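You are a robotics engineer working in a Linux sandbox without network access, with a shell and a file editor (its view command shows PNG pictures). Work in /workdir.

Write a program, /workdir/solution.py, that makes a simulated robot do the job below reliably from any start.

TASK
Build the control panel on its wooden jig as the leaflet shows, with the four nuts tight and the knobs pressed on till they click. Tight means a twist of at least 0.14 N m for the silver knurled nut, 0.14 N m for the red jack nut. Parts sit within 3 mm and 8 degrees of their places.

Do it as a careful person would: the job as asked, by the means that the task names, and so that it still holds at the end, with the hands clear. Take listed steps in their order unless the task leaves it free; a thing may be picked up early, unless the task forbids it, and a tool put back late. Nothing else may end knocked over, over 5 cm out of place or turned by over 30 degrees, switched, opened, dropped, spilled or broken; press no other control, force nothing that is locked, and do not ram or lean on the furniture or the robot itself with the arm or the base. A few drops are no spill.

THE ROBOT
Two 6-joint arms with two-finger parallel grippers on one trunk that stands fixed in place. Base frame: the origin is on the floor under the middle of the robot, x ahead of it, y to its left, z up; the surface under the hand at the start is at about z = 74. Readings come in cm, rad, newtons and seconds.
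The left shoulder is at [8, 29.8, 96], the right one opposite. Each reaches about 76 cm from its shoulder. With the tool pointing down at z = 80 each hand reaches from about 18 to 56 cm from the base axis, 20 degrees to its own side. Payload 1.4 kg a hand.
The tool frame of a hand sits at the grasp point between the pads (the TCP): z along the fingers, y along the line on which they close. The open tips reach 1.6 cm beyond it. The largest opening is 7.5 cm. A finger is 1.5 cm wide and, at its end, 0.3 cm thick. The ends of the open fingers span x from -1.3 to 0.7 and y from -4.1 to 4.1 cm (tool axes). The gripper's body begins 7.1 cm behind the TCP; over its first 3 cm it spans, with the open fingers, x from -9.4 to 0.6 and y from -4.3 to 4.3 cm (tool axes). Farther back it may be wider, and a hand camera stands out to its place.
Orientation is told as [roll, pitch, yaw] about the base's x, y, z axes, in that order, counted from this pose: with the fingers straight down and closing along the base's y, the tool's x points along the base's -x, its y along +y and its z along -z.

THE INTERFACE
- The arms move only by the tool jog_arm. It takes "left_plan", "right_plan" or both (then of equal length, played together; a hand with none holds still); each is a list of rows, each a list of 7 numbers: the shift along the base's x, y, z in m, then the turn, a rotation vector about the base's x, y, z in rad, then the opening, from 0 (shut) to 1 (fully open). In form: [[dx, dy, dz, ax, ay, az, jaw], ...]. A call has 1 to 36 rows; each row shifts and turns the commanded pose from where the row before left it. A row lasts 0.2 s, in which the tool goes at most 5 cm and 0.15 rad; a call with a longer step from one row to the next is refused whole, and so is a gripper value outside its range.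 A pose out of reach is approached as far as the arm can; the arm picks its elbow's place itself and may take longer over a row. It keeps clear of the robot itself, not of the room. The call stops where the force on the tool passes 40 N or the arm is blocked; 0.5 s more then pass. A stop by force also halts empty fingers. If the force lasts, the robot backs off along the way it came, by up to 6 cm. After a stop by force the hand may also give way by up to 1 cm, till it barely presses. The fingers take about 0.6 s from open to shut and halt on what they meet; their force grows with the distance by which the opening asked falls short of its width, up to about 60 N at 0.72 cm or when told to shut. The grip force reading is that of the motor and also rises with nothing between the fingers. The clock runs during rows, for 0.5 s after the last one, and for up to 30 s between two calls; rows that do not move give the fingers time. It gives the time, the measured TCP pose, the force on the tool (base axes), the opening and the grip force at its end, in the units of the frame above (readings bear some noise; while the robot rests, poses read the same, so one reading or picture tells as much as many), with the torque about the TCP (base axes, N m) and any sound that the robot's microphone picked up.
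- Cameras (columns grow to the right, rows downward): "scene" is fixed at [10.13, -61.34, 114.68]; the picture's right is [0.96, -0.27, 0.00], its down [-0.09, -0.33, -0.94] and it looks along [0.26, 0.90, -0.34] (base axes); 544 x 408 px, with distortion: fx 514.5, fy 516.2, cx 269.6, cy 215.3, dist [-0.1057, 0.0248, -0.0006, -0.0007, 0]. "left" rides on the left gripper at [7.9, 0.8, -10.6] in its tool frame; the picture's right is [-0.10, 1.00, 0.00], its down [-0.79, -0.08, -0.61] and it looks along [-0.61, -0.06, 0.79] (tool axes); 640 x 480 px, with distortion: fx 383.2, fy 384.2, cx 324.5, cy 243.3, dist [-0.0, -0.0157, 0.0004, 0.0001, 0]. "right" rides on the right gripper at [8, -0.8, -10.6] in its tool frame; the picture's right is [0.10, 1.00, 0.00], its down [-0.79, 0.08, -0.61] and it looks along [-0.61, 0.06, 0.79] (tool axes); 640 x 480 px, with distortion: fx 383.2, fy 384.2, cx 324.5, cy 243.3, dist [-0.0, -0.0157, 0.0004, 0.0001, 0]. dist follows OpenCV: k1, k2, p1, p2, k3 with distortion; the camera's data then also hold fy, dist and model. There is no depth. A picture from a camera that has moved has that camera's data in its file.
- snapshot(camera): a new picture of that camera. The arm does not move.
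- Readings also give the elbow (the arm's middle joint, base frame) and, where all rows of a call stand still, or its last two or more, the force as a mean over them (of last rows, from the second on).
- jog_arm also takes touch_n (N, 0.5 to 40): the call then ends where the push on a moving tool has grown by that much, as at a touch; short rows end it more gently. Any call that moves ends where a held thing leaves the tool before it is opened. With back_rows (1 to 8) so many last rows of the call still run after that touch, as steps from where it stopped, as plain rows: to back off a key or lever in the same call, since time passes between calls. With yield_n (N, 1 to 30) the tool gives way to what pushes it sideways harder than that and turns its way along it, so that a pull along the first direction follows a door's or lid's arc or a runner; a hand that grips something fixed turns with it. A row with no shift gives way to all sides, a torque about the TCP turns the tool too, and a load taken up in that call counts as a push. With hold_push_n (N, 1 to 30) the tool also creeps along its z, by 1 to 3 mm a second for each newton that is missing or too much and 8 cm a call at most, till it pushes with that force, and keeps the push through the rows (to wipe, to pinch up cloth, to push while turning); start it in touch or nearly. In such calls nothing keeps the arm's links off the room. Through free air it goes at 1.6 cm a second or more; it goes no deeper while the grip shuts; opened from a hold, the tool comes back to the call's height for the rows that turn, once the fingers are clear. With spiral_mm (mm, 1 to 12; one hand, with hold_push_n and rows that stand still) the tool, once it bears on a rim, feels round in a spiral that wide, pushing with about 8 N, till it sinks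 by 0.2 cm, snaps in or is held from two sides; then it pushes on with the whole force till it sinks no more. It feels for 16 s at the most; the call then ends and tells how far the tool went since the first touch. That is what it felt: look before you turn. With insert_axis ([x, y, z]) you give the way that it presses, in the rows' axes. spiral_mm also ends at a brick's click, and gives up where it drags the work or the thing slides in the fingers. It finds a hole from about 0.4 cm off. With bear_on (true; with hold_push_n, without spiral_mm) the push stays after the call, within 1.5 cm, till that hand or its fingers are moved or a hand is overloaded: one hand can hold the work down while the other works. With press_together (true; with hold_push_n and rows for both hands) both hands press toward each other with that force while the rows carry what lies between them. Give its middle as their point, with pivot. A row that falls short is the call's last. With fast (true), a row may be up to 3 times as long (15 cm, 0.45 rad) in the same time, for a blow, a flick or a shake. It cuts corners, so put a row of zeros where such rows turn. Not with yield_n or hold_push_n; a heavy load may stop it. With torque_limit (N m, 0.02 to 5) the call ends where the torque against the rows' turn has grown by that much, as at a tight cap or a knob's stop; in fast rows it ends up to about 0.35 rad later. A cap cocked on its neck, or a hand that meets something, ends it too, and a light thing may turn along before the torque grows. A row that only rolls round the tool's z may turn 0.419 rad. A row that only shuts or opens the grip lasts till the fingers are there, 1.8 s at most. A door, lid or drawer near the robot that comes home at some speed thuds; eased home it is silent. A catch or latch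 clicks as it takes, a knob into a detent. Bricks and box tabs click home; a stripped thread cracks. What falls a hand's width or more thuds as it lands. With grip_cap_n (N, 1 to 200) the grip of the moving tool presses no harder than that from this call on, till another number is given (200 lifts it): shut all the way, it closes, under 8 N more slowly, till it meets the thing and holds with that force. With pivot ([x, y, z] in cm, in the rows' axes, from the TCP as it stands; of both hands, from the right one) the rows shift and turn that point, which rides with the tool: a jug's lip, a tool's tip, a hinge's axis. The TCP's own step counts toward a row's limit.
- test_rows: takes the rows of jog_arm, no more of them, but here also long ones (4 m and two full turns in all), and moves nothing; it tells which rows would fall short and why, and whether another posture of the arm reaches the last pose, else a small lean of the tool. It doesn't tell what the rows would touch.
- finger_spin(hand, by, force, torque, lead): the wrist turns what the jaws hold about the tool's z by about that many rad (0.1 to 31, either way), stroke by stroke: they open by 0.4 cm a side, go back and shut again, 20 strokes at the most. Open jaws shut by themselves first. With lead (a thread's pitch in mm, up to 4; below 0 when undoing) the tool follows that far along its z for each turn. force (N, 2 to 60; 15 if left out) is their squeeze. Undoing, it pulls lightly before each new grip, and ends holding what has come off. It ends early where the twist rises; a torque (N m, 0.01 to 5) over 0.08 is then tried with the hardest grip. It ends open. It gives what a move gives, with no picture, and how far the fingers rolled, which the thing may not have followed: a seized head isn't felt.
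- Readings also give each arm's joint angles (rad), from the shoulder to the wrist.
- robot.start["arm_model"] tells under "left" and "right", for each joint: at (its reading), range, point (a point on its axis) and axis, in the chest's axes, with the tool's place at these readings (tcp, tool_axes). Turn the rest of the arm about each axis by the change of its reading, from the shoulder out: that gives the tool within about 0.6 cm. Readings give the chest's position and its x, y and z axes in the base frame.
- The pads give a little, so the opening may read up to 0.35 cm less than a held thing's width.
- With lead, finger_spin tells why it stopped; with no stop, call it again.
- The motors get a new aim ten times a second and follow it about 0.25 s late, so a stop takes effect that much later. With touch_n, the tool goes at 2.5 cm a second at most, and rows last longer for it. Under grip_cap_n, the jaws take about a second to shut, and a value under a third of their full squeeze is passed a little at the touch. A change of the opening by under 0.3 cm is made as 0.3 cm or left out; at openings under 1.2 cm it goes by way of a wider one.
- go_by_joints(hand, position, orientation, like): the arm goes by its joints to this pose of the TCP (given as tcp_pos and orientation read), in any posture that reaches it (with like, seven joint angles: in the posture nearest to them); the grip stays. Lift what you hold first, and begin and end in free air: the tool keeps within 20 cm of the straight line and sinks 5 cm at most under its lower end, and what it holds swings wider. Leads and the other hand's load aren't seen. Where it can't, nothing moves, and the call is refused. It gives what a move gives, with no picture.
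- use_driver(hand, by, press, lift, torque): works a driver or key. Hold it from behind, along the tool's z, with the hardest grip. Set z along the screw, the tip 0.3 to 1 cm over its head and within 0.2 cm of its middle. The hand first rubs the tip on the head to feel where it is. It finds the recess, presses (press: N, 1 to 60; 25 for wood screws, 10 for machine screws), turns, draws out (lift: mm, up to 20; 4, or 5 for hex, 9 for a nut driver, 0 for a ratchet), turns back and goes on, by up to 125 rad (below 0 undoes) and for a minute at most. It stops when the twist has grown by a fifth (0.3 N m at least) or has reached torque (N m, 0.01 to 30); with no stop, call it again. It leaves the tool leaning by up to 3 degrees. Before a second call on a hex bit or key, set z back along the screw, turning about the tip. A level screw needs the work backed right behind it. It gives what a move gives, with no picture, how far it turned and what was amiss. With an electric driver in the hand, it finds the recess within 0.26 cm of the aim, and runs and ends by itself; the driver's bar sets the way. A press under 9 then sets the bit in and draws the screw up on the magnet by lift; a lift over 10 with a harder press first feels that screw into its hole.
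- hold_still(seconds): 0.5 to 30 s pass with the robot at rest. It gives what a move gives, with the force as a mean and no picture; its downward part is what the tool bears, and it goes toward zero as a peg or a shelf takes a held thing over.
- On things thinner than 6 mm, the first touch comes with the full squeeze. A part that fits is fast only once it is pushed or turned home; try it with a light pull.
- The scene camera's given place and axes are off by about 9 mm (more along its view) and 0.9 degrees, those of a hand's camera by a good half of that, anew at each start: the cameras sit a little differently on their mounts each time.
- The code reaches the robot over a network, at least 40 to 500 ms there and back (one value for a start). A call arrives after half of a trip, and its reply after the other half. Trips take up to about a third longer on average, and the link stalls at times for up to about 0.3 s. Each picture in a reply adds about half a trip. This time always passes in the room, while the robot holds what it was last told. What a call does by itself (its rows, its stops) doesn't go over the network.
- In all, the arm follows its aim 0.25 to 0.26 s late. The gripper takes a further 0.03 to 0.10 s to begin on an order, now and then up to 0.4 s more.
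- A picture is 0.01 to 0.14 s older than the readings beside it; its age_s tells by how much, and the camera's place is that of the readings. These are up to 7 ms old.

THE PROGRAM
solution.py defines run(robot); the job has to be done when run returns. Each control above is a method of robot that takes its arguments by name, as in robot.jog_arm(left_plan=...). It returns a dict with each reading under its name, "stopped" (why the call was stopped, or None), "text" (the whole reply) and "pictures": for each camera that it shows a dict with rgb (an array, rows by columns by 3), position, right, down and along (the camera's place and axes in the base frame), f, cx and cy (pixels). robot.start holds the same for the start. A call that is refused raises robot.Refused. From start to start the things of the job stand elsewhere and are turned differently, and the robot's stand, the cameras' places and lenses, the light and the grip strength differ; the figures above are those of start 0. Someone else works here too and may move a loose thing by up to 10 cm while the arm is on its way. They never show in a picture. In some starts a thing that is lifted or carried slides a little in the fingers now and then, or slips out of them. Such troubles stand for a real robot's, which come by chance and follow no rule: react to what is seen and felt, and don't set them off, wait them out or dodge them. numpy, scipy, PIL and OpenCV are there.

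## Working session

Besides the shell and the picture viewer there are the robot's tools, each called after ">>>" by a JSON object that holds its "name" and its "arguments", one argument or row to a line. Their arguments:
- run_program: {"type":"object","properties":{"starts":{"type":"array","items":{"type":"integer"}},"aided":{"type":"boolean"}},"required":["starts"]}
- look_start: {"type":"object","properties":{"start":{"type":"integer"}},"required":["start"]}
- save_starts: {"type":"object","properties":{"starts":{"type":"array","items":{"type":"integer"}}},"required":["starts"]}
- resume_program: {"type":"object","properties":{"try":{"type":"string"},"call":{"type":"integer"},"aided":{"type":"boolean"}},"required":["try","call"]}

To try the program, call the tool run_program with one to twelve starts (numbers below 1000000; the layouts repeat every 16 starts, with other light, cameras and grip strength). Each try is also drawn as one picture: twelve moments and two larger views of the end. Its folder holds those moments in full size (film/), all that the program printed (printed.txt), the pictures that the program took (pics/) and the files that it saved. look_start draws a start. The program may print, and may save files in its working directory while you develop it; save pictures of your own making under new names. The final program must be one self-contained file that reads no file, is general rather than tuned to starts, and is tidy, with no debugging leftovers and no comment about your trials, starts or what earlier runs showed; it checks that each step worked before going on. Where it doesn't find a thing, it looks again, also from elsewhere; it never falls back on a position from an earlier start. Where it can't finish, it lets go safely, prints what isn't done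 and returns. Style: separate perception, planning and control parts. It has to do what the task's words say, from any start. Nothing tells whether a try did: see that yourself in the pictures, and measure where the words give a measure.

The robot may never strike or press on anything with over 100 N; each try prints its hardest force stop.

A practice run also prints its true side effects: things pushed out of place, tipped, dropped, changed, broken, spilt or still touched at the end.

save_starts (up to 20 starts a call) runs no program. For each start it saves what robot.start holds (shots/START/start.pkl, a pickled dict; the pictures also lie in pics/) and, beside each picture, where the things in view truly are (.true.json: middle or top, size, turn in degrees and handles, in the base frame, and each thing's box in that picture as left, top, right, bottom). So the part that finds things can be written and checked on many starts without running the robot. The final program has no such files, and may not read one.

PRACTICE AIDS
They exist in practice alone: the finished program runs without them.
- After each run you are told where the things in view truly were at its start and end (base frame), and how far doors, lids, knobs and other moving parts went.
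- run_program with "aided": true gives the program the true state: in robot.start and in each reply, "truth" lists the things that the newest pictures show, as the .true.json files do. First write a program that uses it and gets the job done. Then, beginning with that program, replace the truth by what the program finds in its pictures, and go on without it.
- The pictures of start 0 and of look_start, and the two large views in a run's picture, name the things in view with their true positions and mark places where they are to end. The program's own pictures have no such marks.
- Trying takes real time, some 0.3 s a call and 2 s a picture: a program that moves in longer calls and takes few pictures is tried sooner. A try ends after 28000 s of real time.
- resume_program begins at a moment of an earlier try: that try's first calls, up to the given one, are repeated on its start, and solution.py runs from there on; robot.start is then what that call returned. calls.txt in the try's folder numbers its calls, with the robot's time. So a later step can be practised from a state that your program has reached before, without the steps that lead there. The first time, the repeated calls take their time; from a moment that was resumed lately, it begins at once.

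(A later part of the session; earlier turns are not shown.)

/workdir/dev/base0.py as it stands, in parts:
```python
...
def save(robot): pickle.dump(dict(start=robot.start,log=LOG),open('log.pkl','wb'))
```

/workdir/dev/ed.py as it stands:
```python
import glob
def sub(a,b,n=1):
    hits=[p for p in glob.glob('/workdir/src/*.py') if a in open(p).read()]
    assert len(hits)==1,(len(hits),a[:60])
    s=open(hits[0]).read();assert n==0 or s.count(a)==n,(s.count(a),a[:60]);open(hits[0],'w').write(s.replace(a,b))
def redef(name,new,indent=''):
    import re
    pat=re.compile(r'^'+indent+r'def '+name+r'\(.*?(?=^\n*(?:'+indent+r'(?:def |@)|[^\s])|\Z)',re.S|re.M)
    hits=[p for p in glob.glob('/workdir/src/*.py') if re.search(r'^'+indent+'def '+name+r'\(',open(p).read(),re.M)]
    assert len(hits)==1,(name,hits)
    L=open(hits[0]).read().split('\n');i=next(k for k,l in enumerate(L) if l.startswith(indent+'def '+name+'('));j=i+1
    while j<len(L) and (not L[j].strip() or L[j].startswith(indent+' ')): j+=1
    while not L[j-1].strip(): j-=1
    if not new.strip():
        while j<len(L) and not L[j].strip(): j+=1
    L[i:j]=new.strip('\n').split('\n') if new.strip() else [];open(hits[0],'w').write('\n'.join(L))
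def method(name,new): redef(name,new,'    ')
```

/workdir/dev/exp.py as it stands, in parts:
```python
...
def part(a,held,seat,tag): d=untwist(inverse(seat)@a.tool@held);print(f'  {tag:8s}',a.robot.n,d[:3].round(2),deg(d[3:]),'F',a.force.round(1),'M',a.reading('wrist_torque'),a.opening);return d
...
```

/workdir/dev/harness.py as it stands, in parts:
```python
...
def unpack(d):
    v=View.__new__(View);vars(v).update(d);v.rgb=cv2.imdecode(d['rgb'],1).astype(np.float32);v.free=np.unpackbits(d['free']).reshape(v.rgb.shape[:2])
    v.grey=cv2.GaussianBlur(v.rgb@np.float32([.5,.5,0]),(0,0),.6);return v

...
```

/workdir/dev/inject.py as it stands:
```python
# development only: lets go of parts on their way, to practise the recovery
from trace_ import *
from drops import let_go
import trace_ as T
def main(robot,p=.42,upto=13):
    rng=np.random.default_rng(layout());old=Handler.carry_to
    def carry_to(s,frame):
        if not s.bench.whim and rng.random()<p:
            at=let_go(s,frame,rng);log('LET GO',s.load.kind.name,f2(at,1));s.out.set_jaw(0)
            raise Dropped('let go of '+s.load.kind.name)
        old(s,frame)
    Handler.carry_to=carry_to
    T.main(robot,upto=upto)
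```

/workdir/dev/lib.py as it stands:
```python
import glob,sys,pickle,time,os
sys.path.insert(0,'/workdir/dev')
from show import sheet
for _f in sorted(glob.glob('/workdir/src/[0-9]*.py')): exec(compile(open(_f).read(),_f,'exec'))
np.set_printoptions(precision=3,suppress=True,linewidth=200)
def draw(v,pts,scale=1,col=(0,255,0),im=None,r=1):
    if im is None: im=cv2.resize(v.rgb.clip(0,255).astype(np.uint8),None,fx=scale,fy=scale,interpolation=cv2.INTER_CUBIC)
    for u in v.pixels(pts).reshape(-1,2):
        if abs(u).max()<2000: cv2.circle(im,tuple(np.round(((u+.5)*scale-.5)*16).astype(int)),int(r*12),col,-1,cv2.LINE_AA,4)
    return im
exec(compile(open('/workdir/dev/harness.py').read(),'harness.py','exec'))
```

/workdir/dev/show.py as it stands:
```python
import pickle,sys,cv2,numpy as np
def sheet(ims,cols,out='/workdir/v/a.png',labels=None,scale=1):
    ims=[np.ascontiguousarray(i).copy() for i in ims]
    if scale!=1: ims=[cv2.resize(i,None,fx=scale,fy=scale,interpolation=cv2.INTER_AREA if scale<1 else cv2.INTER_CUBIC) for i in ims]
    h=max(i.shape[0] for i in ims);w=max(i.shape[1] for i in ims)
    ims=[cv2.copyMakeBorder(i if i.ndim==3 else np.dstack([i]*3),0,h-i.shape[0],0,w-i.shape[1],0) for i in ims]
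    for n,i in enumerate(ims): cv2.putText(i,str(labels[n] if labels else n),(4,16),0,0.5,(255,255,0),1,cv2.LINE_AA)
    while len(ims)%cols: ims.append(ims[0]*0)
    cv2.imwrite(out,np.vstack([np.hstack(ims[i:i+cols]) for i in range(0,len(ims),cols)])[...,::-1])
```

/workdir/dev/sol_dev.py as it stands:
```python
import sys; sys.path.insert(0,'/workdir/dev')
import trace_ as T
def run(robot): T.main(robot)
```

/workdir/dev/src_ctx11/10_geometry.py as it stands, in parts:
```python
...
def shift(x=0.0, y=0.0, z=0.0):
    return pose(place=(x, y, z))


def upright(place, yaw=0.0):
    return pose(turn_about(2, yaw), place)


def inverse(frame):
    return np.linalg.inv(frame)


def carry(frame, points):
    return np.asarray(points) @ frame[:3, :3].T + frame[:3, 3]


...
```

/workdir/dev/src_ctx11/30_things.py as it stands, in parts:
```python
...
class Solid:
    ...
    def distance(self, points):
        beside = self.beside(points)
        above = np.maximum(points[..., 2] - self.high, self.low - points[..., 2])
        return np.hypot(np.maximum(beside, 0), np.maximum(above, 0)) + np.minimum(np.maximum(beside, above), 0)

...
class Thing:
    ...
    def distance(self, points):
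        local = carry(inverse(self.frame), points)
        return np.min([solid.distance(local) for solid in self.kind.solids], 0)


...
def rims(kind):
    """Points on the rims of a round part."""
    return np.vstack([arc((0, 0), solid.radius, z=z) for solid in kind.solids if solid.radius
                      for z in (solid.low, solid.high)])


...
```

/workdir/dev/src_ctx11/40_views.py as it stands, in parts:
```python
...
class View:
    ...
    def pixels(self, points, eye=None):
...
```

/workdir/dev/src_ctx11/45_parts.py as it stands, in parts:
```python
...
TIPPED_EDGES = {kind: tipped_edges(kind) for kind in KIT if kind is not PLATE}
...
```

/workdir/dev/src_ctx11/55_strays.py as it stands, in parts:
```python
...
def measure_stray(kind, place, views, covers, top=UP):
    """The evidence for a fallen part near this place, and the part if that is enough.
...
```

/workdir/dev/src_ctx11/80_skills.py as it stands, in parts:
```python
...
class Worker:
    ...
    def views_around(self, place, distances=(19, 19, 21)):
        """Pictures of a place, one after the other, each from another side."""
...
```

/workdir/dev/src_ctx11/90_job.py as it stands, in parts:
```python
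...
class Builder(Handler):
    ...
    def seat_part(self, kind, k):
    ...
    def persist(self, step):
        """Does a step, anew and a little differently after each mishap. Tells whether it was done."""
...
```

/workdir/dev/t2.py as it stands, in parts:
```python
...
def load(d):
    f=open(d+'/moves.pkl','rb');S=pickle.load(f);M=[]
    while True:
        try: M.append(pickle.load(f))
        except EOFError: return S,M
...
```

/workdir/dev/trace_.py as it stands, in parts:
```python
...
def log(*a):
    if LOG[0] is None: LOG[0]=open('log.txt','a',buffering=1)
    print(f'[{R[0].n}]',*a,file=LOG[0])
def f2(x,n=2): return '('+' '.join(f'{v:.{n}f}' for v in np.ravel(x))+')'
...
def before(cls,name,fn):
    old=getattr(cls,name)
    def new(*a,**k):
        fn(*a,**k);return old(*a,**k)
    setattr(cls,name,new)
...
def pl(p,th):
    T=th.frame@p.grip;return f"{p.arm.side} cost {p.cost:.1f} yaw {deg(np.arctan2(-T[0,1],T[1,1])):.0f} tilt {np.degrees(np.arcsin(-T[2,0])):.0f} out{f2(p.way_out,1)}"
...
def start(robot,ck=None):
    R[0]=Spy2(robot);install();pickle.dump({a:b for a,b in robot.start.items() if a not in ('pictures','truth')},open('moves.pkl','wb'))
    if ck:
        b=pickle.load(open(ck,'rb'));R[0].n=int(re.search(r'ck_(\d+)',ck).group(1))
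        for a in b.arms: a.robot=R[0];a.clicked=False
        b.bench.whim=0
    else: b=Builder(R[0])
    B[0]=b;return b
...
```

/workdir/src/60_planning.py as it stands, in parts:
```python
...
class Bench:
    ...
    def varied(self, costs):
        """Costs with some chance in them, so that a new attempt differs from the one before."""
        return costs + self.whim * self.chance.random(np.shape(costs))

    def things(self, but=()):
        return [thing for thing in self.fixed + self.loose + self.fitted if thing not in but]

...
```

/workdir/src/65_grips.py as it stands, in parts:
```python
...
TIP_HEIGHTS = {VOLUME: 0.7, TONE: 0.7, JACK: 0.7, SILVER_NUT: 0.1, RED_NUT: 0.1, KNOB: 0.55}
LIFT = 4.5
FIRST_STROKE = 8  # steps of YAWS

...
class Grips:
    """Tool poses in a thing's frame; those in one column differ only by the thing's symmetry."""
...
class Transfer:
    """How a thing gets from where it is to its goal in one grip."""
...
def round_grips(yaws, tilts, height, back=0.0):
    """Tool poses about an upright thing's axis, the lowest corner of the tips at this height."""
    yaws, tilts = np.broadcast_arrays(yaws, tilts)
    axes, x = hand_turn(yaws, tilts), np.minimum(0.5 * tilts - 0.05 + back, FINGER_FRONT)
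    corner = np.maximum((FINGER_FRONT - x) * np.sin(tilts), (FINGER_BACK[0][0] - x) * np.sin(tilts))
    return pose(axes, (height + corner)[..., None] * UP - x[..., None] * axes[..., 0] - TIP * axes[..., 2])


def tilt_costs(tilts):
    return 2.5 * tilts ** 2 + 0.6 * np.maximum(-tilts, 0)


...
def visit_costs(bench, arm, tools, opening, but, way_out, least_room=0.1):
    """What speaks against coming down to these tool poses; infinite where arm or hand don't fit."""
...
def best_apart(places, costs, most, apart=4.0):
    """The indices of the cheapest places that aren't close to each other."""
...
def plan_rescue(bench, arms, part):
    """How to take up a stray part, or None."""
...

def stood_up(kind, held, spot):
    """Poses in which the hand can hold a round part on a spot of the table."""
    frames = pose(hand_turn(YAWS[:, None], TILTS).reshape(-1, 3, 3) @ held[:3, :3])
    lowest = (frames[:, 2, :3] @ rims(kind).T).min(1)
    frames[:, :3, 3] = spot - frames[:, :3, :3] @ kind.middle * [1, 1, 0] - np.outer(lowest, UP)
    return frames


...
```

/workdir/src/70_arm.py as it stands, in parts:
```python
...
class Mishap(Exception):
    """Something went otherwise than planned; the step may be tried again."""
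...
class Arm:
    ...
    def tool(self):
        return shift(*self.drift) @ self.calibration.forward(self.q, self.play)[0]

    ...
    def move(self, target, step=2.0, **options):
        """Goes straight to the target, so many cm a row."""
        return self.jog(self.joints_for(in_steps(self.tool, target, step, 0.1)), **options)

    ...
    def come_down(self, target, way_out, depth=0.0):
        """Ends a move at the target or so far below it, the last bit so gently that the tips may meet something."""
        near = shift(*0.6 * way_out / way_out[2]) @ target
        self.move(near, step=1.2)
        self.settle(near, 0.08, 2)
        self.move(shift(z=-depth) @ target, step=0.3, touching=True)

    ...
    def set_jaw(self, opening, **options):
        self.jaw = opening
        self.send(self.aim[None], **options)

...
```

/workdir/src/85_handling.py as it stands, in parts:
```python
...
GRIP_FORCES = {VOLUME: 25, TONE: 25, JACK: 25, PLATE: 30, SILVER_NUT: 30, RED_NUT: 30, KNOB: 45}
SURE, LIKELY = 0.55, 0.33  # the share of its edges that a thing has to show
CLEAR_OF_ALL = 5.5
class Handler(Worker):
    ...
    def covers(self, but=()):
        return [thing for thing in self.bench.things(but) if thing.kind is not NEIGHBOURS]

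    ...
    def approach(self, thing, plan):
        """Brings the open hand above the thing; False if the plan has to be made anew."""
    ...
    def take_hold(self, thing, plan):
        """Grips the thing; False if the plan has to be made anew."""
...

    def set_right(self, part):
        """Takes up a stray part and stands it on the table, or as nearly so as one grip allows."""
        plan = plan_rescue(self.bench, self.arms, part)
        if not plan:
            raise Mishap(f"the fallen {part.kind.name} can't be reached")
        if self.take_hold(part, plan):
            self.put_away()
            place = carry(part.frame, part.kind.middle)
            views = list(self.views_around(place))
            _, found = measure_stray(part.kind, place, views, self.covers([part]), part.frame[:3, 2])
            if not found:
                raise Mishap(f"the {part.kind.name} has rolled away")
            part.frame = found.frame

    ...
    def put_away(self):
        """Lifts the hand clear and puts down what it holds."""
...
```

```bash
cd /workdir && python - <<'EOF'
import sys; sys.path.insert(0,'/workdir/dev')
from lib import *
from PIL import Image
f=sorted(glob.glob('/workdir/runs/059_start560/*x.pkl'))[0];D=pickle.load(open(f,'rb'));ims=[]
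for p in D['views'][:4]:
    v=unpack(p);c=np.clip(v.pixels(D['place'][None])[0],(100,80),(540,400)).astype(int)
    ims.append(cv2.resize((255*(v.rgb.clip(0,255)/255)**.7).astype(np.uint8)[c[1]-80:c[1]+80,c[0]-100:c[0]+100],None,fx=2.4,fy=2.4,interpolation=cv2.INTER_CUBIC))
Image.fromarray(np.vstack([np.hstack(ims[:2]),np.hstack(ims[2:])])).save('/tmp/sc.png');print(D['place'],D['true'])
EOF
```

```text
[ 5.35  2.35 -1.2 ] true(5.4 2.1 -1.9)t140
```

View /tmp/sc.png

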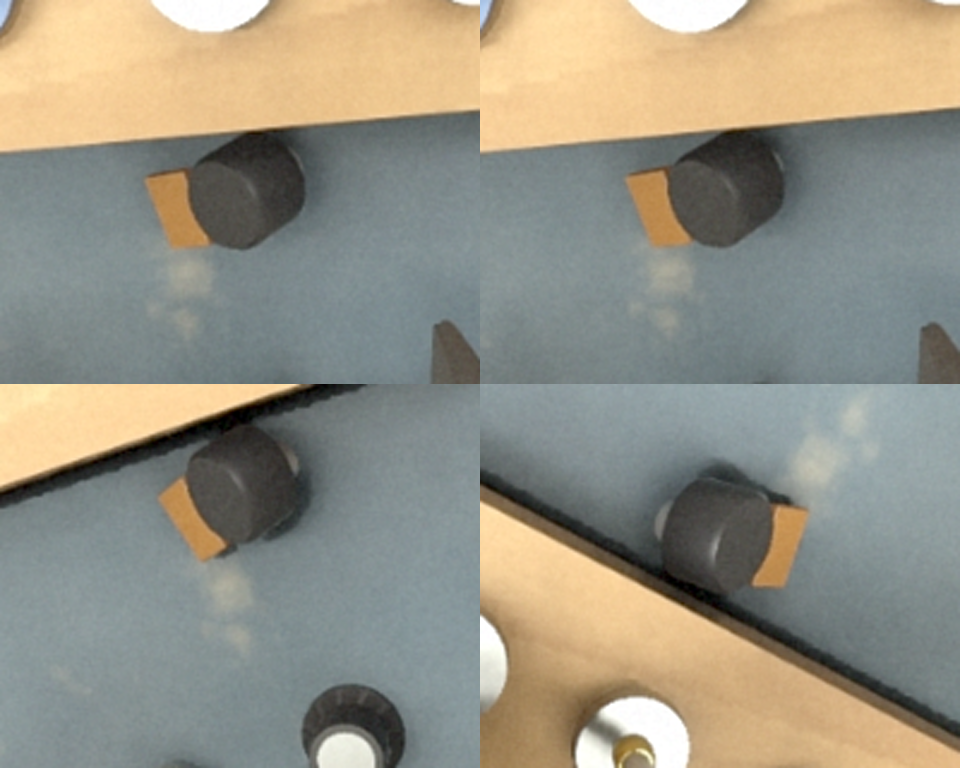

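```bash
cd /workdir && sed -n 40,190p src/30_things.py; grep -n "def rims" -A8 src/*.py; grep -n "def measure_stray" -A40 src/55_strays.py
```

```text
    def distance(self, points):
        beside = self.beside(points)
        above = np.maximum(points[..., 2] - self.high, self.low - points[..., 2])
        return np.hypot(np.maximum(beside, 0), np.maximum(above, 0)) + np.minimum(np.maximum(beside, above), 0)

    def blocks(self, points, eye, margin):
        """Whether the sight lines from the eye to the points pass through."""
        sight, to_middle = eye - points, np.array([*self.middle, (self.low + self.high) / 2]) - points
        reach, length = np.hypot(np.hypot(*self.half) + self.radius + 0.5, (self.high - self.low) / 2), norm(sight)
        nearest = (to_middle * sight).sum(1) / length ** 2
        near = norm(to_middle - nearest[:, None] * sight) < reach
        if near.any():
            points, sight, nearest, reach = points[near], sight[near], nearest[near], reach / length[near]
            levels = np.sort(([self.low, self.high - 0.01] - points[:, 2:]) / (sight[:, 2:] + 1e-9), 1)
            enter, leave = np.maximum(levels[:, 0], nearest - reach).clip(0), np.minimum(levels[:, 1], nearest + reach)
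            part = enter[:, None] + (leave - enter)[:, None] * np.linspace(0.03, 1, 12)
            beside = self.beside(points[:, None] + part[..., None] * sight[:, None])
            near[near] = (beside < margin).any(1) & (leave > enter + 1e-5) & (enter < 1)
        return near


@dataclass(frozen=True, eq=False)
class Kind:
    """A kind of thing. Round ones stand on their origin, with a tab toward -x if they have one."""
    name: str
    solids: tuple
    rings: tuple = ()
    radius: float = 0.0
    height: float = 0.0
    has_tab: bool = False

    @property
    def width(self):
        """What the fingers take between them."""
        return 2 * self.radius

    @property
    def middle(self):
        return self.height / 2 * UP

    @cached_property
    def extent(self):
        """How far it reaches from its origin."""
        return max(np.hypot(norm(np.abs(solid.middle) + solid.half) + solid.radius, max(solid.high, -solid.low))
                   for solid in self.solids)


TAB = (Solid(0, 0.1, 0.31, (0.6, 0.8), (-1.45, 0)), Solid(0, 0.3, 0.43, (0.35, 0.7), (-2.0, 0)))
POT = dict(solids=(Solid(1.2, 0, 1.4), Solid(0.435, 1.4, 2.0), Solid(0.3, 2.0, 3.55)) + TAB,
           rings=((1.2, 0.1), (1.2, 1.4), (0.435, 1.4), (0.435, 2.0), (0.21, 3.6)),
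           radius=1.2, height=3.6, has_tab=True)
VOLUME = Kind("volume potentiometer", **POT)
TONE = Kind("tone potentiometer", **POT)
JACK = Kind("jack socket", (Solid(0.99, 0, 1.4), Solid(0.465, 1.4, 2.1)) + TAB,
            ((0.99, 0.1), (0.99, 1.4), (0.465, 1.4), (0.465, 2.1), (0.272, 2.1)), 0.99, 2.1, True)
SILVER_NUT = Kind("silver nut", (Solid(0.85, 0, 0.8),), ((0.85, 0), (0.85, 0.8), (0.467, 0.8)), 0.85, 0.8)
RED_NUT = Kind("red nut", (Solid(1.05, 0, 0.8),), ((1.05, 0), (1.05, 0.8), (0.463, 0.8)), 1.05, 0.8)
KNOB = Kind("knob", (Solid(1.34, 0, 0.2), Solid(0.96, 0.45, 1.8)), ((1.346, 0), (0.711, 1.89)), 0.96, 1.9)
PLATE_HOLES = np.array([[0.0, y, 0.0] for y in (6.6, 2.2, -2.2, -6.6)])
PLATE_THICKNESS = 0.2
PLATE = Kind("plate", (Solid(1.78, -PLATE_THICKNESS, 0, (0, 7.1), (0, -0.31), 0.0423),), radius=1.9)
JIG = Kind("jig", (Solid(JIG_CORNER, TABLE, 0, tuple(JIG_HALF - JIG_CORNER)),))
REST = Kind("plate rest", tuple(Solid(0, TABLE, TABLE + 1.0, (2.4, 0.4), (-11.2, y)) for y in (4.5, -4.5))
            + (Solid(0, TABLE, TABLE + 0.4, (0.8, 5.6), (-11.2, 0)),))
KIT = {VOLUME: 2, TONE: 1, JACK: 1, PLATE: 1, SILVER_NUT: 3, RED_NUT: 1, KNOB: 3}
NUTS = (SILVER_NUT, RED_NUT)
REST_TOP = np.array([-11.2, 0, TABLE + 1.0])


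@dataclass(eq=False)
class Thing:
    kind: Kind
    frame: np.ndarray = field(default_factory=lambda: np.eye(4))

    @property
    def place(self):
        return self.frame[:3, 3]

    @property
    def is_stray(self):
        """Whether it is a round part that doesn't stand on the table."""
        return self.kind is not PLATE and (lean(self.frame) > 0.01 or self.place[2] > TABLE + 0.01)

    def distance(self, points):
        local = carry(inverse(self.frame), points)
        return np.min([solid.distance(local) for solid in self.kind.solids], 0)


def lying(kind, spot, yaw):
    """The pose of a thing that lies on a level surface."""
    return upright(spot + (PLATE_THICKNESS if kind is PLATE else 0) * UP, yaw)


def turned_over(kind, frame):
    return frame @ pose(turn_about(0, np.pi), 2 * kind.middle)


def rims(kind):
    """Points on the rims of a round part."""
    return np.vstack([arc((0, 0), solid.radius, z=z) for solid in kind.solids if solid.radius
                      for z in (solid.low, solid.high)])


def hidden(points, eye, things, margin=0.0):
    """Which points the things hide from the eye."""
    covered = np.zeros(len(points), bool)
    for thing in things:
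        back = inverse(thing.frame)
        local, local_eye = carry(back, points), carry(back, eye)
        for solid in thing.kind.solids:
            covered |= solid.blocks(local, local_eye, margin)
    return covered


src/30_things.py:138:def rims(kind):
src/30_things.py-139-    """Points on the rims of a round part."""
src/30_things.py-140-    return np.vstack([arc((0, 0), solid.radius, z=z) for solid in kind.solids if solid.radius
src/30_things.py-141-                      for z in (solid.low, solid.high)])
src/30_things.py-142-
src/30_things.py-143-
src/30_things.py-144-def hidden(points, eye, things, margin=0.0):
src/30_things.py-145-    """Which points the things hide from the eye."""
src/30_things.py-146-    covered = np.zeros(len(points), bool)
157:def measure_stray(kind, place, views, covers, top=UP):
158-    """The evidence for a fallen part near this place, and the part if that is enough.
159-
160-    A nut looks much the same either way round, so its top is taken to face more or less toward `top`.
161-    """
162-    views, options = clearest(views, place[None], covers, 4), [(0, 0.0, None)]
163-    rests = [unexplained(view, covers) for view in views]
164-    for _, frame in stray_guesses(kind, place, rests, covers, 6):
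165-        fit = fit_stray(kind, turned_to_tab(kind, frame, views), views, covers)
166-        frame = turned_over(kind, fit.frame) if kind in NUTS and fit.frame[:3, 2] @ top < 0 else fit.frame
167-        shown = np.mean([evidence(kind, frame, view, covers) for view in rests])
168-        if shown > 0.45 and is_resting(kind, frame, covers):
169-            stands = lean(frame) < 0.15 and frame[2, 3] < TABLE + 0.3
170-            part = Thing(kind, settled(kind, frame) if stands else frame)
171-            options.append((fit.matched.sum() + 5 * len(views) * shown, shown, part))
172-    return max(options, key=lambda option: option[0])[1:]
173-
174-
```

```bash
cd /workdir && cat dev/sol_ck.py dev/sol_inj.py dev/inject2.py; ls runs/059_start560/ck_*; grep -n "^143\|^ *143" runs/059_start560/calls.txt | cut -c1-150
```

```text
import sys; sys.path.insert(0,'/workdir/dev')
import trace_ as T
from trace_ import *
def run(robot):
    old=Arm.send
    def sd(a,aims,**k):
        q0=a.q
        try: return old(a,aims,**k)
        finally:
            if T.R[0].n>=165:
                log(a.state['text'])
                log('q0',f2(q0),'q',f2(a.q),'tool',f2(a.tool[:3,3]))
                sp=hand_spheres(a.opening)
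                for T_ in aims:
                    q=a.linkage.backward(T_)
                    log('   ',f2(T_[:3,3],1),f2(q),f2(guard_room(a.linkage,q[None])),f2(free_room(T.B[0].bench,a,q[None],sp)),f2(a.calibration.forward(q)[0][:3,3],1))
                pickle.dump(dict(aims=aims,b=T.B[0]),open(f'send_{T.R[0].n}.pkl','wb'))
            if T.R[0].n>=167: raise KeyboardInterrupt
    Arm.send=sd
    try: T.main(robot,ck='/workdir/runs/034_start205/ck_156.pkl')
    except KeyboardInterrupt: pass
import sys; sys.path.insert(0,'/workdir/dev')
import inject
def run(robot): inject.main(robot)
# development only: lets go of the plate on its way, three times
from trace_ import *
from drops import let_go
import trace_ as T
def main(robot,upto=6):
    rng=np.random.default_rng(layout());old=Handler.carry_to;left=[3]
    b=T.start(robot)
    for name,step in list(b.steps())[:5]:
        if not b.persist(step): print('FAILED',name);return
    def carry_to(s,frame):
        if left[0] and s.load.kind is PLATE and frame[2,3]>3:
            left[0]-=1
            at=let_go(s,frame,rng,0.1);log('LET GO',s.load.kind.name,f2(at,1));s.out.set_jaw(0)
            s.load,s.last_touch=None,s.out.tool[:3,3];s.again=True
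            return
        old(s,frame)
    Handler.carry_to=carry_to
    class Again(Exception): pass
    old_work=Builder.work_in
    def work_in(s,*a):
        if s.load is None: raise Again()
        old_work(s,*a)
    Builder.work_in=work_in
    first=[]
    def step():
        if first: first.pop();raise Mishap('(dropped)')
        b.lay_plate()
    while True:
        try: print(b.persist(step));break
        except Again: first.append(1)
    b.persist(b.withdraw)
runs/059_start560/ck_0.pkl
runs/059_start560/ck_114.pkl
runs/059_start560/ck_134.pkl
runs/059_start560/ck_53.pkl
runs/059_start560/ck_858.pkl
runs/059_start560/ck_98.pkl
143:143 339.1 s jog_arm
```

```bash
cd /workdir && cat > dev/e59.py <<'EOF'
import sys; sys.path.insert(0,'/workdir/dev')
from ed import *
sub('''def stood_up(kind, held, spot):''','''def loose_grips(part):
    """Pinches from above, wide enough for the whole of a part that lies anyhow."""
    for facing in upright(np.zeros((len(YAWS), 3)), YAWS):
        local = inverse(facing) @ part.frame
        points = carry(local, TIPPED_EDGES[part.kind].points)
        (_, low, foot), high = points.min(0), points[:, 1].max()
        tools = shift(carry(local, part.kind.middle)[0], (low + high) / 2, foot) @ round_grips(0, TILTS, 0.3)
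        yield Grips(inverse(local) @ tools, tilt_costs(TILTS) + 0.3 * (high - low), high - low, high - low + 0.7, 0.0)


def plan_drag(bench, arms, part):
    """How to drag a stray part over the table to where there is more room, or None."""
    middle, steps = carry(part.frame, part.kind.middle), DRAG * np.c_[np.cos(YAWS), np.sin(YAWS), 0 * YAWS]
    room = np.min([thing.distance(middle + steps) for thing in bench.things([part])], 0)
    steps = steps[best_apart(steps, bench.varied(-room), 2, 1.5)] if middle[2] < TABLE + 2.2 else []
    options = [(np.inf, None)]
    for step, grips, arm in product(steps, loose_grips(part), arms):
        goal = shift(*step) @ part.frame
        costs = bench.varied(grips.costs) + visit_costs(bench, arm, np.array([part.frame, goal])[:, None] @ grips.poses,
                                                        grips.opening, [part], LIFT * UP, grips.least_room).sum(0)
        options += [(cost, Transfer(cost, arm, grips, grip, LIFT * UP, goal)) for cost, grip in zip(costs, grips.poses)]
    return min(options, key=lambda option: option[0])[1]


def stood_up(kind, held, spot):''')
sub("LIFT = 4.5\n","LIFT, DRAG = 4.5, 3.0\n")
method('set_right','''
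    def stand_up(self, part, plan):
        """Stands a stray part on the table, or as nearly so as one grip allows; False if the plan is out of date."""
        if not self.take_hold(part, plan):
            return False
        self.put_away()
        return True

    def drag(self, part, plan):
        """Moves a stray part a little, in whatever hold the fingers get on it; False if the plan is out of date."""
        if not self.approach(part, plan):
            return False
        arm, self.wide, self.last_touch = plan.arm, plan.grips.opening, part.place
        arm.come_down(part.frame @ plan.grip, plan.way_out)
        arm.set_jaw(0, grip_cap_n=LOOSE_GRIP)
        arm.move(plan.goal @ plan.grip, step=0.5, touching=True)
        arm.set_jaw(self.wide)
        arm.move(shift(*plan.way_out) @ arm.tool, step=1.0)
        part.frame = plan.goal
        return True

    def set_right(self, part):
        """Stands a stray part up or, if the fingers have no room for that, drags it clear."""
        plan = plan_rescue(self.bench, self.arms, part) or plan_drag(self.bench, self.arms, part)
        if not plan:
            raise Mishap(f"the fallen {part.kind.name} can't be reached")
        if (self.stand_up if plan.goal is None else self.drag)(part, plan):
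            place = carry(part.frame, part.kind.middle)
            views = list(self.views_around(place))
            _, found = measure_stray(part.kind, place, views, self.covers([part]), part.frame[:3, 2])
            if not found:
                raise Mishap(f"the {part.kind.name} has rolled away")
            part.frame = found.frame
''')
sub("SURE, LIKELY =","LOOSE_GRIP = 8\nSURE, LIKELY =")
EOF
python dev/e59.py && awk 'length>120{print FILENAME": "FNR}' src/*.py; cat >> dev/trace_.py <<'EOF'
_install=install
def install():
    _install()
    before(Handler,'drag',lambda s,th,p:log('drag',th.kind.name,f2(th.place,1),'to',f2(p.goal[:3,3],1),pl(p,th),f'open {p.grips.opening:.1f}'))
EOF
cat > solution.py <<'EOF'
import sys; sys.path.insert(0,'/workdir/dev')
import trace_ as T
from trace_ import *
def run(robot):
    b=T.start(robot,'/workdir/runs/059_start560/ck_134.pkl')
    for a in b.arms: a.state.update(robot.start);a.aim,a.lag=a.told,np.zeros(6)
    b.out=b.arms[0];b.out.jaw=0;b.wide=3.2;b.last_touch=b.out.tool[:3,3];T.R[0].n=143
    first=[1]
    def step():
        if first: first.pop();raise Mishap('(dropped)')
        b.seat_part(JACK,3)
    print(b.persist(step));b.persist(b.withdraw)
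EOF
```

```text
(no output)
```

>>> {"name": "resume_program", "arguments": {
  "try": "059_start560",
  "call": 143,
  "aided": true
}}

```text
start 560: the program ran to its end; ended at 856 s after 169 calls; force stops 0; side effects: none; picture: runs/060_start560/film.png
truly, at the start (base frame, cm): large volume potentiometer middle [27.7, 30.6, 75.8], turned -83.0 degrees; large volume potentiometer middle [32.5, 23.9, 75.8], turned -105.0 degrees; blue tone potentiometer middle [38.5, 29.6, 75.8], turned 72.0 degrees; black jack socket middle [41.3, 18.3, 75.0], turned 94.0 degrees; tapered control panel middle [25.3, 2.1, 74.8], turned -86.0 degrees; silver knurled nut middle [44.9, 7.7, 74.4], turned -10.0 degrees; silver knurled nut middle [32.4, -7.6, 74.4], turned -179.0 degrees; silver knurled nut middle [19.3, -3.0, 74.4], turned 29.0 degrees; black skirted knob middle [44.6, 12.7, 74.9], turned 166.0 degrees; black skirted knob middle [23.5, 23.9, 74.9], turned -32.0 degrees; black skirted knob middle [47.7, 26.2, 74.9], turned -9.0 degrees; steel pole piece middle [27.0, -18.0, 75.8], turned -90.0 degrees; steel pole piece middle [31.0, -18.0, 75.8], turned -90.0 degrees; steel pole piece middle [35.0, -18.0, 75.8], turned -90.0 degrees; short spreader middle [36.0, 55.8, 76.4], turned 0.0 degrees; steel pole piece middle [39.0, -18.0, 75.8], turned -90.0 degrees
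truly, at the end (base frame, cm): large volume potentiometer middle [33.5, 12.2, 77.7], turned -90.0 degrees; large volume potentiometer middle [33.5, 16.6, 77.7], turned -90.0 degrees; blue tone potentiometer middle [33.4, 7.8, 77.7], turned -90.0 degrees; black jack socket middle [33.3, 3.4, 76.9], turned -90.0 degrees; tapered control panel middle [25.3, 2.1, 74.8], turned -86.0 degrees; silver knurled nut middle [44.9, 7.7, 74.4], turned -10.0 degrees; silver knurled nut middle [32.4, -7.6, 74.4], turned -179.0 degrees; silver knurled nut middle [19.3, -3.0, 74.4], turned 29.0 degrees; red jack nut middle [42.7, -10.7, 74.4], turned -179.0 degrees; black skirted knob middle [44.6, 12.7, 74.9], turned 166.0 degrees; black skirted knob middle [23.5, 23.9, 74.9], turned -32.0 degrees; black skirted knob middle [47.7, 26.2, 74.9], turned -9.0 degrees; green pickup base middle [21.3, -35.5, 76.2], turned -90.0 degrees; grey bar magnet middle [27.5, -51.5, 74.4], turned -90.0 degrees; grey bar magnet middle [22.5, -51.5, 74.4], turned -90.0 degrees; wound coil middle [34.0, -52.0, 74.7], turned -90.0 degrees
Mishap: (dropped)
True
```

```bash
cd /workdir && grep -v seated runs/060_start560/log.txt | cut -c1-150 | head -50
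```

```text
[143] STEP 3 cpu 0
[143] MISHAP (dropped)
[225]  stray jac (5.2 2.6 -1.4) ev 3.4 (5.2 2.6 -1.4)t139 true(5.4 2.1 -1.9)t140
[225] survey pla(-8 -8) sil(-14 -13) sil(12 -2) sil(-1 -18) kno(12 3) kno(-10 14) kno(15 16) red(10 -21) jac(5 2)! missing
[225] drag jack socket (5.4 2.0 -0.6) to (7.3 4.3 -0.6) left cost 2.0 yaw 0 tilt 0 out(0.0 0.0 4.5) open 4.0
[227]  again 0.63 (0.01 -0.01 -0.02) jig 1 err(-0.2 0.5 2.4)-178
[230]  down (-0.02 0.08 0.09) F(-1 1 1) M0.01 o3.94
[231]  shut F(0 0 3) M0.02 o3.33
[241]  stray jac (7.1 4.9 -1.4) ev 3.9 (6.2 3.7 -1.4)t140 true(6.3 3.2 -1.9)t140
[241] relay jack socket (6.3 3.1 -0.6) left cost 5.4 yaw 80 tilt -31 out(0.0 0.0 4.5)
[244]  again 0.78 (0.03 -0.00 -0.01) jig 1 err(-0.1 0.5 2.4)179
[248]  down (0.02 -0.12 0.04) F(-0 -0 1) M-0.04 o3.16
[249]  shut F(1 -1 0) M0.01 o1.87
[250]  put down (6.6 -13.3 -1.6)lean 65 tilt 45
[253]  held 0.75/0.81 (-0.04 -0.02 -0.02)(1 -2 4) jig 0 (0.00 0.00 0.00) err(0.4 0.2 1.2)-33
[257]  down (-0.24 -0.21 0.78) F(3 4 17) M0.01 o1.87
[266]  stray jac (6.0 -14.0 -1.2) ev 1.2 (7.9 -12.3 -1.3)t24 true(7.7 -12.5 -1.5)t0
[266] relay jack socket (7.5 -12.5 -2.2) right cost 0.7 yaw 34 tilt 6 out(0.0 0.0 4.5)
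[268]  again 0.87 (0.27 -0.05 0.11) jig 1 err(-0.1 -0.1 0.2)1
[268] relay jack socket (8.1 -12.1 -2.3) right cost 0.5 yaw 40 tilt 9 out(0.0 0.0 4.5)
[270]  again 0.87 (0.06 -0.02 -0.06) jig 1 err(-0.0 -0.0 0.1)0
[273]  down (-0.01 -0.04 0.01) F(0 1 -0) M0.00 o3.21
[274]  shut F(2 0 3) M-0.02 o1.89
[275]  put down (6.0 -14.0 -2.5)lean 0 tilt 10
[277]  held 0.78/0.86 (-0.06 -0.00 0.02)(0 -0 -0) jig 1 (-0.02 0.01 -0.02) err(-0.0 0.0 0.0)0
[281]  down (0.05 -0.09 -0.02) F(-1 -1 2) M0.00 o1.89
[290]  stray jac (6.0 -14.0 -1.4) ev 10.4 (6.1 -14.1 -1.4)t0 true(5.4 -14.1 -1.5)t0
[290] pick jack socket (6.1 -14.1 -2.5) right cost 0.9 yaw 10 tilt 0 out(0.0 0.0 4.5)
[293]  again 0.83 (-0.00 0.02 0.01) jig 1 err(-0.0 0.1 0.1)0
[296]  down (-0.05 0.05 -0.09) F(-2 -2 0) M0.03 o3.15
[297]  shut F(2 2 0) M-0.01 o1.87
[299]  held 0.78/0.90 (-0.05 -0.00 0.05)(0 -0 -0) jig 1 (-0.03 0.01 -0.02) err(-0.0 0.0 0.0)0
[302]  held 0.86/0.88 (-0.03 -0.01 0.04)(-0 0 0) jig 1 (-0.04 0.00 0.03) err(0.0 0.0 -0.0)0
[307]   load z-0.70 (-0.06 0.01 0.18)(0 -0 0) F(2 1 7) M-0.02 o1.87
[310] STEP 4 cpu 96
```

```bash
cd /workdir && grep -n "rims(" src/*.py; grep -n "TIPPED_EDGES" src/*.py | head -3; sed -n '/^def tab_edges/,/^TIPPED_EDGES/p' src/30_things.py | head -70; grep -n "def is_resting" -A14 src/55_strays.py
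```

```text
src/30_things.py:138:def rims(kind):
src/55_strays.py:136:    points = carry(frame, np.vstack([rims(kind), rims(kind) * [0.6, 0.6, 1]]))
src/65_grips.py:304:    lowest = (frames[:, 2, :3] @ rims(kind).T).min(1)
src/45_parts.py:42:TIPPED_EDGES = {kind: tipped_edges(kind) for kind in KIT if kind is not PLATE}
src/45_parts.py:67:            edges = TIPPED_EDGES[kind]
src/50_search.py:80:    edges = (TIPPED_EDGES if lean(frame) > TIPPED else FIXED_EDGES)[kind]
134:def is_resting(kind, frame, things):
135-    """Whether a part at this pose touches the table or other things, and isn't sunk into any."""
136-    points = carry(frame, np.vstack([rims(kind), rims(kind) * [0.6, 0.6, 1]]))
137-    gaps = [points[:, 2].min() - TABLE] + [thing.distance(points).min() for thing in things]
138-    give = [0.35] + [0.35 + POCKET_DEPTH * (thing.kind is JIG) for thing in things]
139-    return min(gaps) < 0.5 + 0.3 * kind.has_tab and min(np.add(gaps, give)) > 0
140-
141-
142-def evidence(kind, frame, view, covers):
143-    """How much of a part's outline shows clearly, in cm, counted in the direction in which it is least."""
144-    edges, eye = part_edges(kind, frame, view.eye[:3, 3], covers), inverse(frame) @ view.eye
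145-    pixels, normals = view.project(edges, eye)
146-    seen = view.sees(pixels)
147-    if not seen.any():
148-        return 0.0
```

```bash
cd /workdir && sed -n 1,45p src/45_parts.py; python - <<'EOF'
import sys; sys.path.insert(0,'/workdir/dev')
from lib import *
for k,e in TIPPED_EDGES.items(): print(k.name,e.points.min(0),e.points.max(0))
EOF
```

```text
# ======================================================================================
# Perception: the loose parts
# ======================================================================================

FIRST_HOLE, FLANK, TAB_EDGE = 4, 10, 11
TIPPED = 0.5  # the lean from which on a part no longer counts as upright


def fixed_edges(kind):
    """The edges of a part that don't depend on where it is seen from."""
    if kind is PLATE:
        body = kind.solids[0]
        wide, narrow = body.middle[1] + body.half[1], body.middle[1] - body.half[1]
        flare = np.arcsin(body.taper)
        head = arc((0, wide), body.radius + body.taper * body.half[1], -flare, np.pi + flare)
        tail = arc((0, narrow), body.radius - body.taper * body.half[1], np.pi + flare, 2 * np.pi - flare)
        lines = [(head, 30, 0), (tail, 24, 1), ([head[-1], tail[0]], 50, 2), ([tail[-1], head[0]], 50, 3)]
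        lines += [(arc(hole, 0.51), 16, FIRST_HOLE + k) for k, hole in enumerate(PLATE_HOLES)]
    else:
        lines = [(arc((0, 0), radius, z=z), 36 if radius > 0.6 else 20, k) for k, (radius, z) in enumerate(kind.rings)]
    if kind.has_tab:
        lines += [([(-1.0, y, 0.31), (-2.05, y, 0.31)], 5, TAB_EDGE) for y in (0.8, -0.8)]
        for y in (-0.552, 0, 0.552):
            lines += [([(-1.7, y + s, 0.43), (-2.3, y + s, 0.43)], 3, TAB_EDGE) for s in (0.15, -0.15)]
            lines += [([(x, y - 0.07, 0.43), (x, y + 0.07, 0.43)], 2, TAB_EDGE) for x in (-1.645, -2.355)]
    looks = {0: BRIGHT_RIGHT, 1: BRIGHT_LEFT} if kind is KNOB else {}
    return Edges.of([(line, count, looks.get(group, ANY_STEP), group) for line, count, group in lines])


def tipped_edges(kind):
    """The edges of a round part that show from the side and from below."""
    rings = {KNOB: ((1.346, 0), (1.346, 0.2), (0.92, 1.8))}.get(kind, kind.rings + ((0.53, 0),) * (kind in NUTS))
    pieces = [(arc((0, 0), radius, z=z), 36 if radius > 0.6 else 20, ANY_STEP, k)
              for k, (radius, z) in enumerate(rings)]
    for z in (0.1, 0.31) if kind.has_tab else ():
        corners = [(-0.8, 0.8, z), (-2.05, 0.8, z), (-2.05, -0.8, z), (-0.8, -0.8, z)]
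        pieces += [(line, 6, ANY_STEP, TAB_EDGE) for line in pairwise(corners)]
    return Edges.of(pieces)


FIXED_EDGES = {kind: fixed_edges(kind) for kind in KIT}
TIPPED_EDGES = {kind: tipped_edges(kind) for kind in KIT if kind is not PLATE}


def flank_edges(kind, eye, looks):
volume potentiometer [-2.05  -1.193  0.1  ] [1.193 1.193 3.6  ]
tone potentiometer [-2.05  -1.193  0.1  ] [1.193 1.193 3.6  ]
jack socket [-2.05  -0.984  0.1  ] [0.984 0.984 2.1  ]
silver nut [-0.845 -0.845  0.   ] [0.845 0.845 0.8  ]
red nut [-1.044 -1.044  0.   ] [1.044 1.044 0.8  ]
knob [-1.338 -1.338  0.   ] [1.338 1.338 1.8  ]
```

```bash
cd /workdir && cat > dev/e60.py <<'EOF'
import sys; sys.path.insert(0,'/workdir/dev')
from ed import *
sub("    lowest = (frames[:, 2, :3] @ rims(kind).T).min(1)","    lowest = (frames[:, 2, :3] @ np.vstack([rims(kind), TIPPED_EDGES[kind].points]).T).min(1)")
EOF
python dev/e60.py && cp dev/sol_dev.py solution.py
```

```text
(no output)
```

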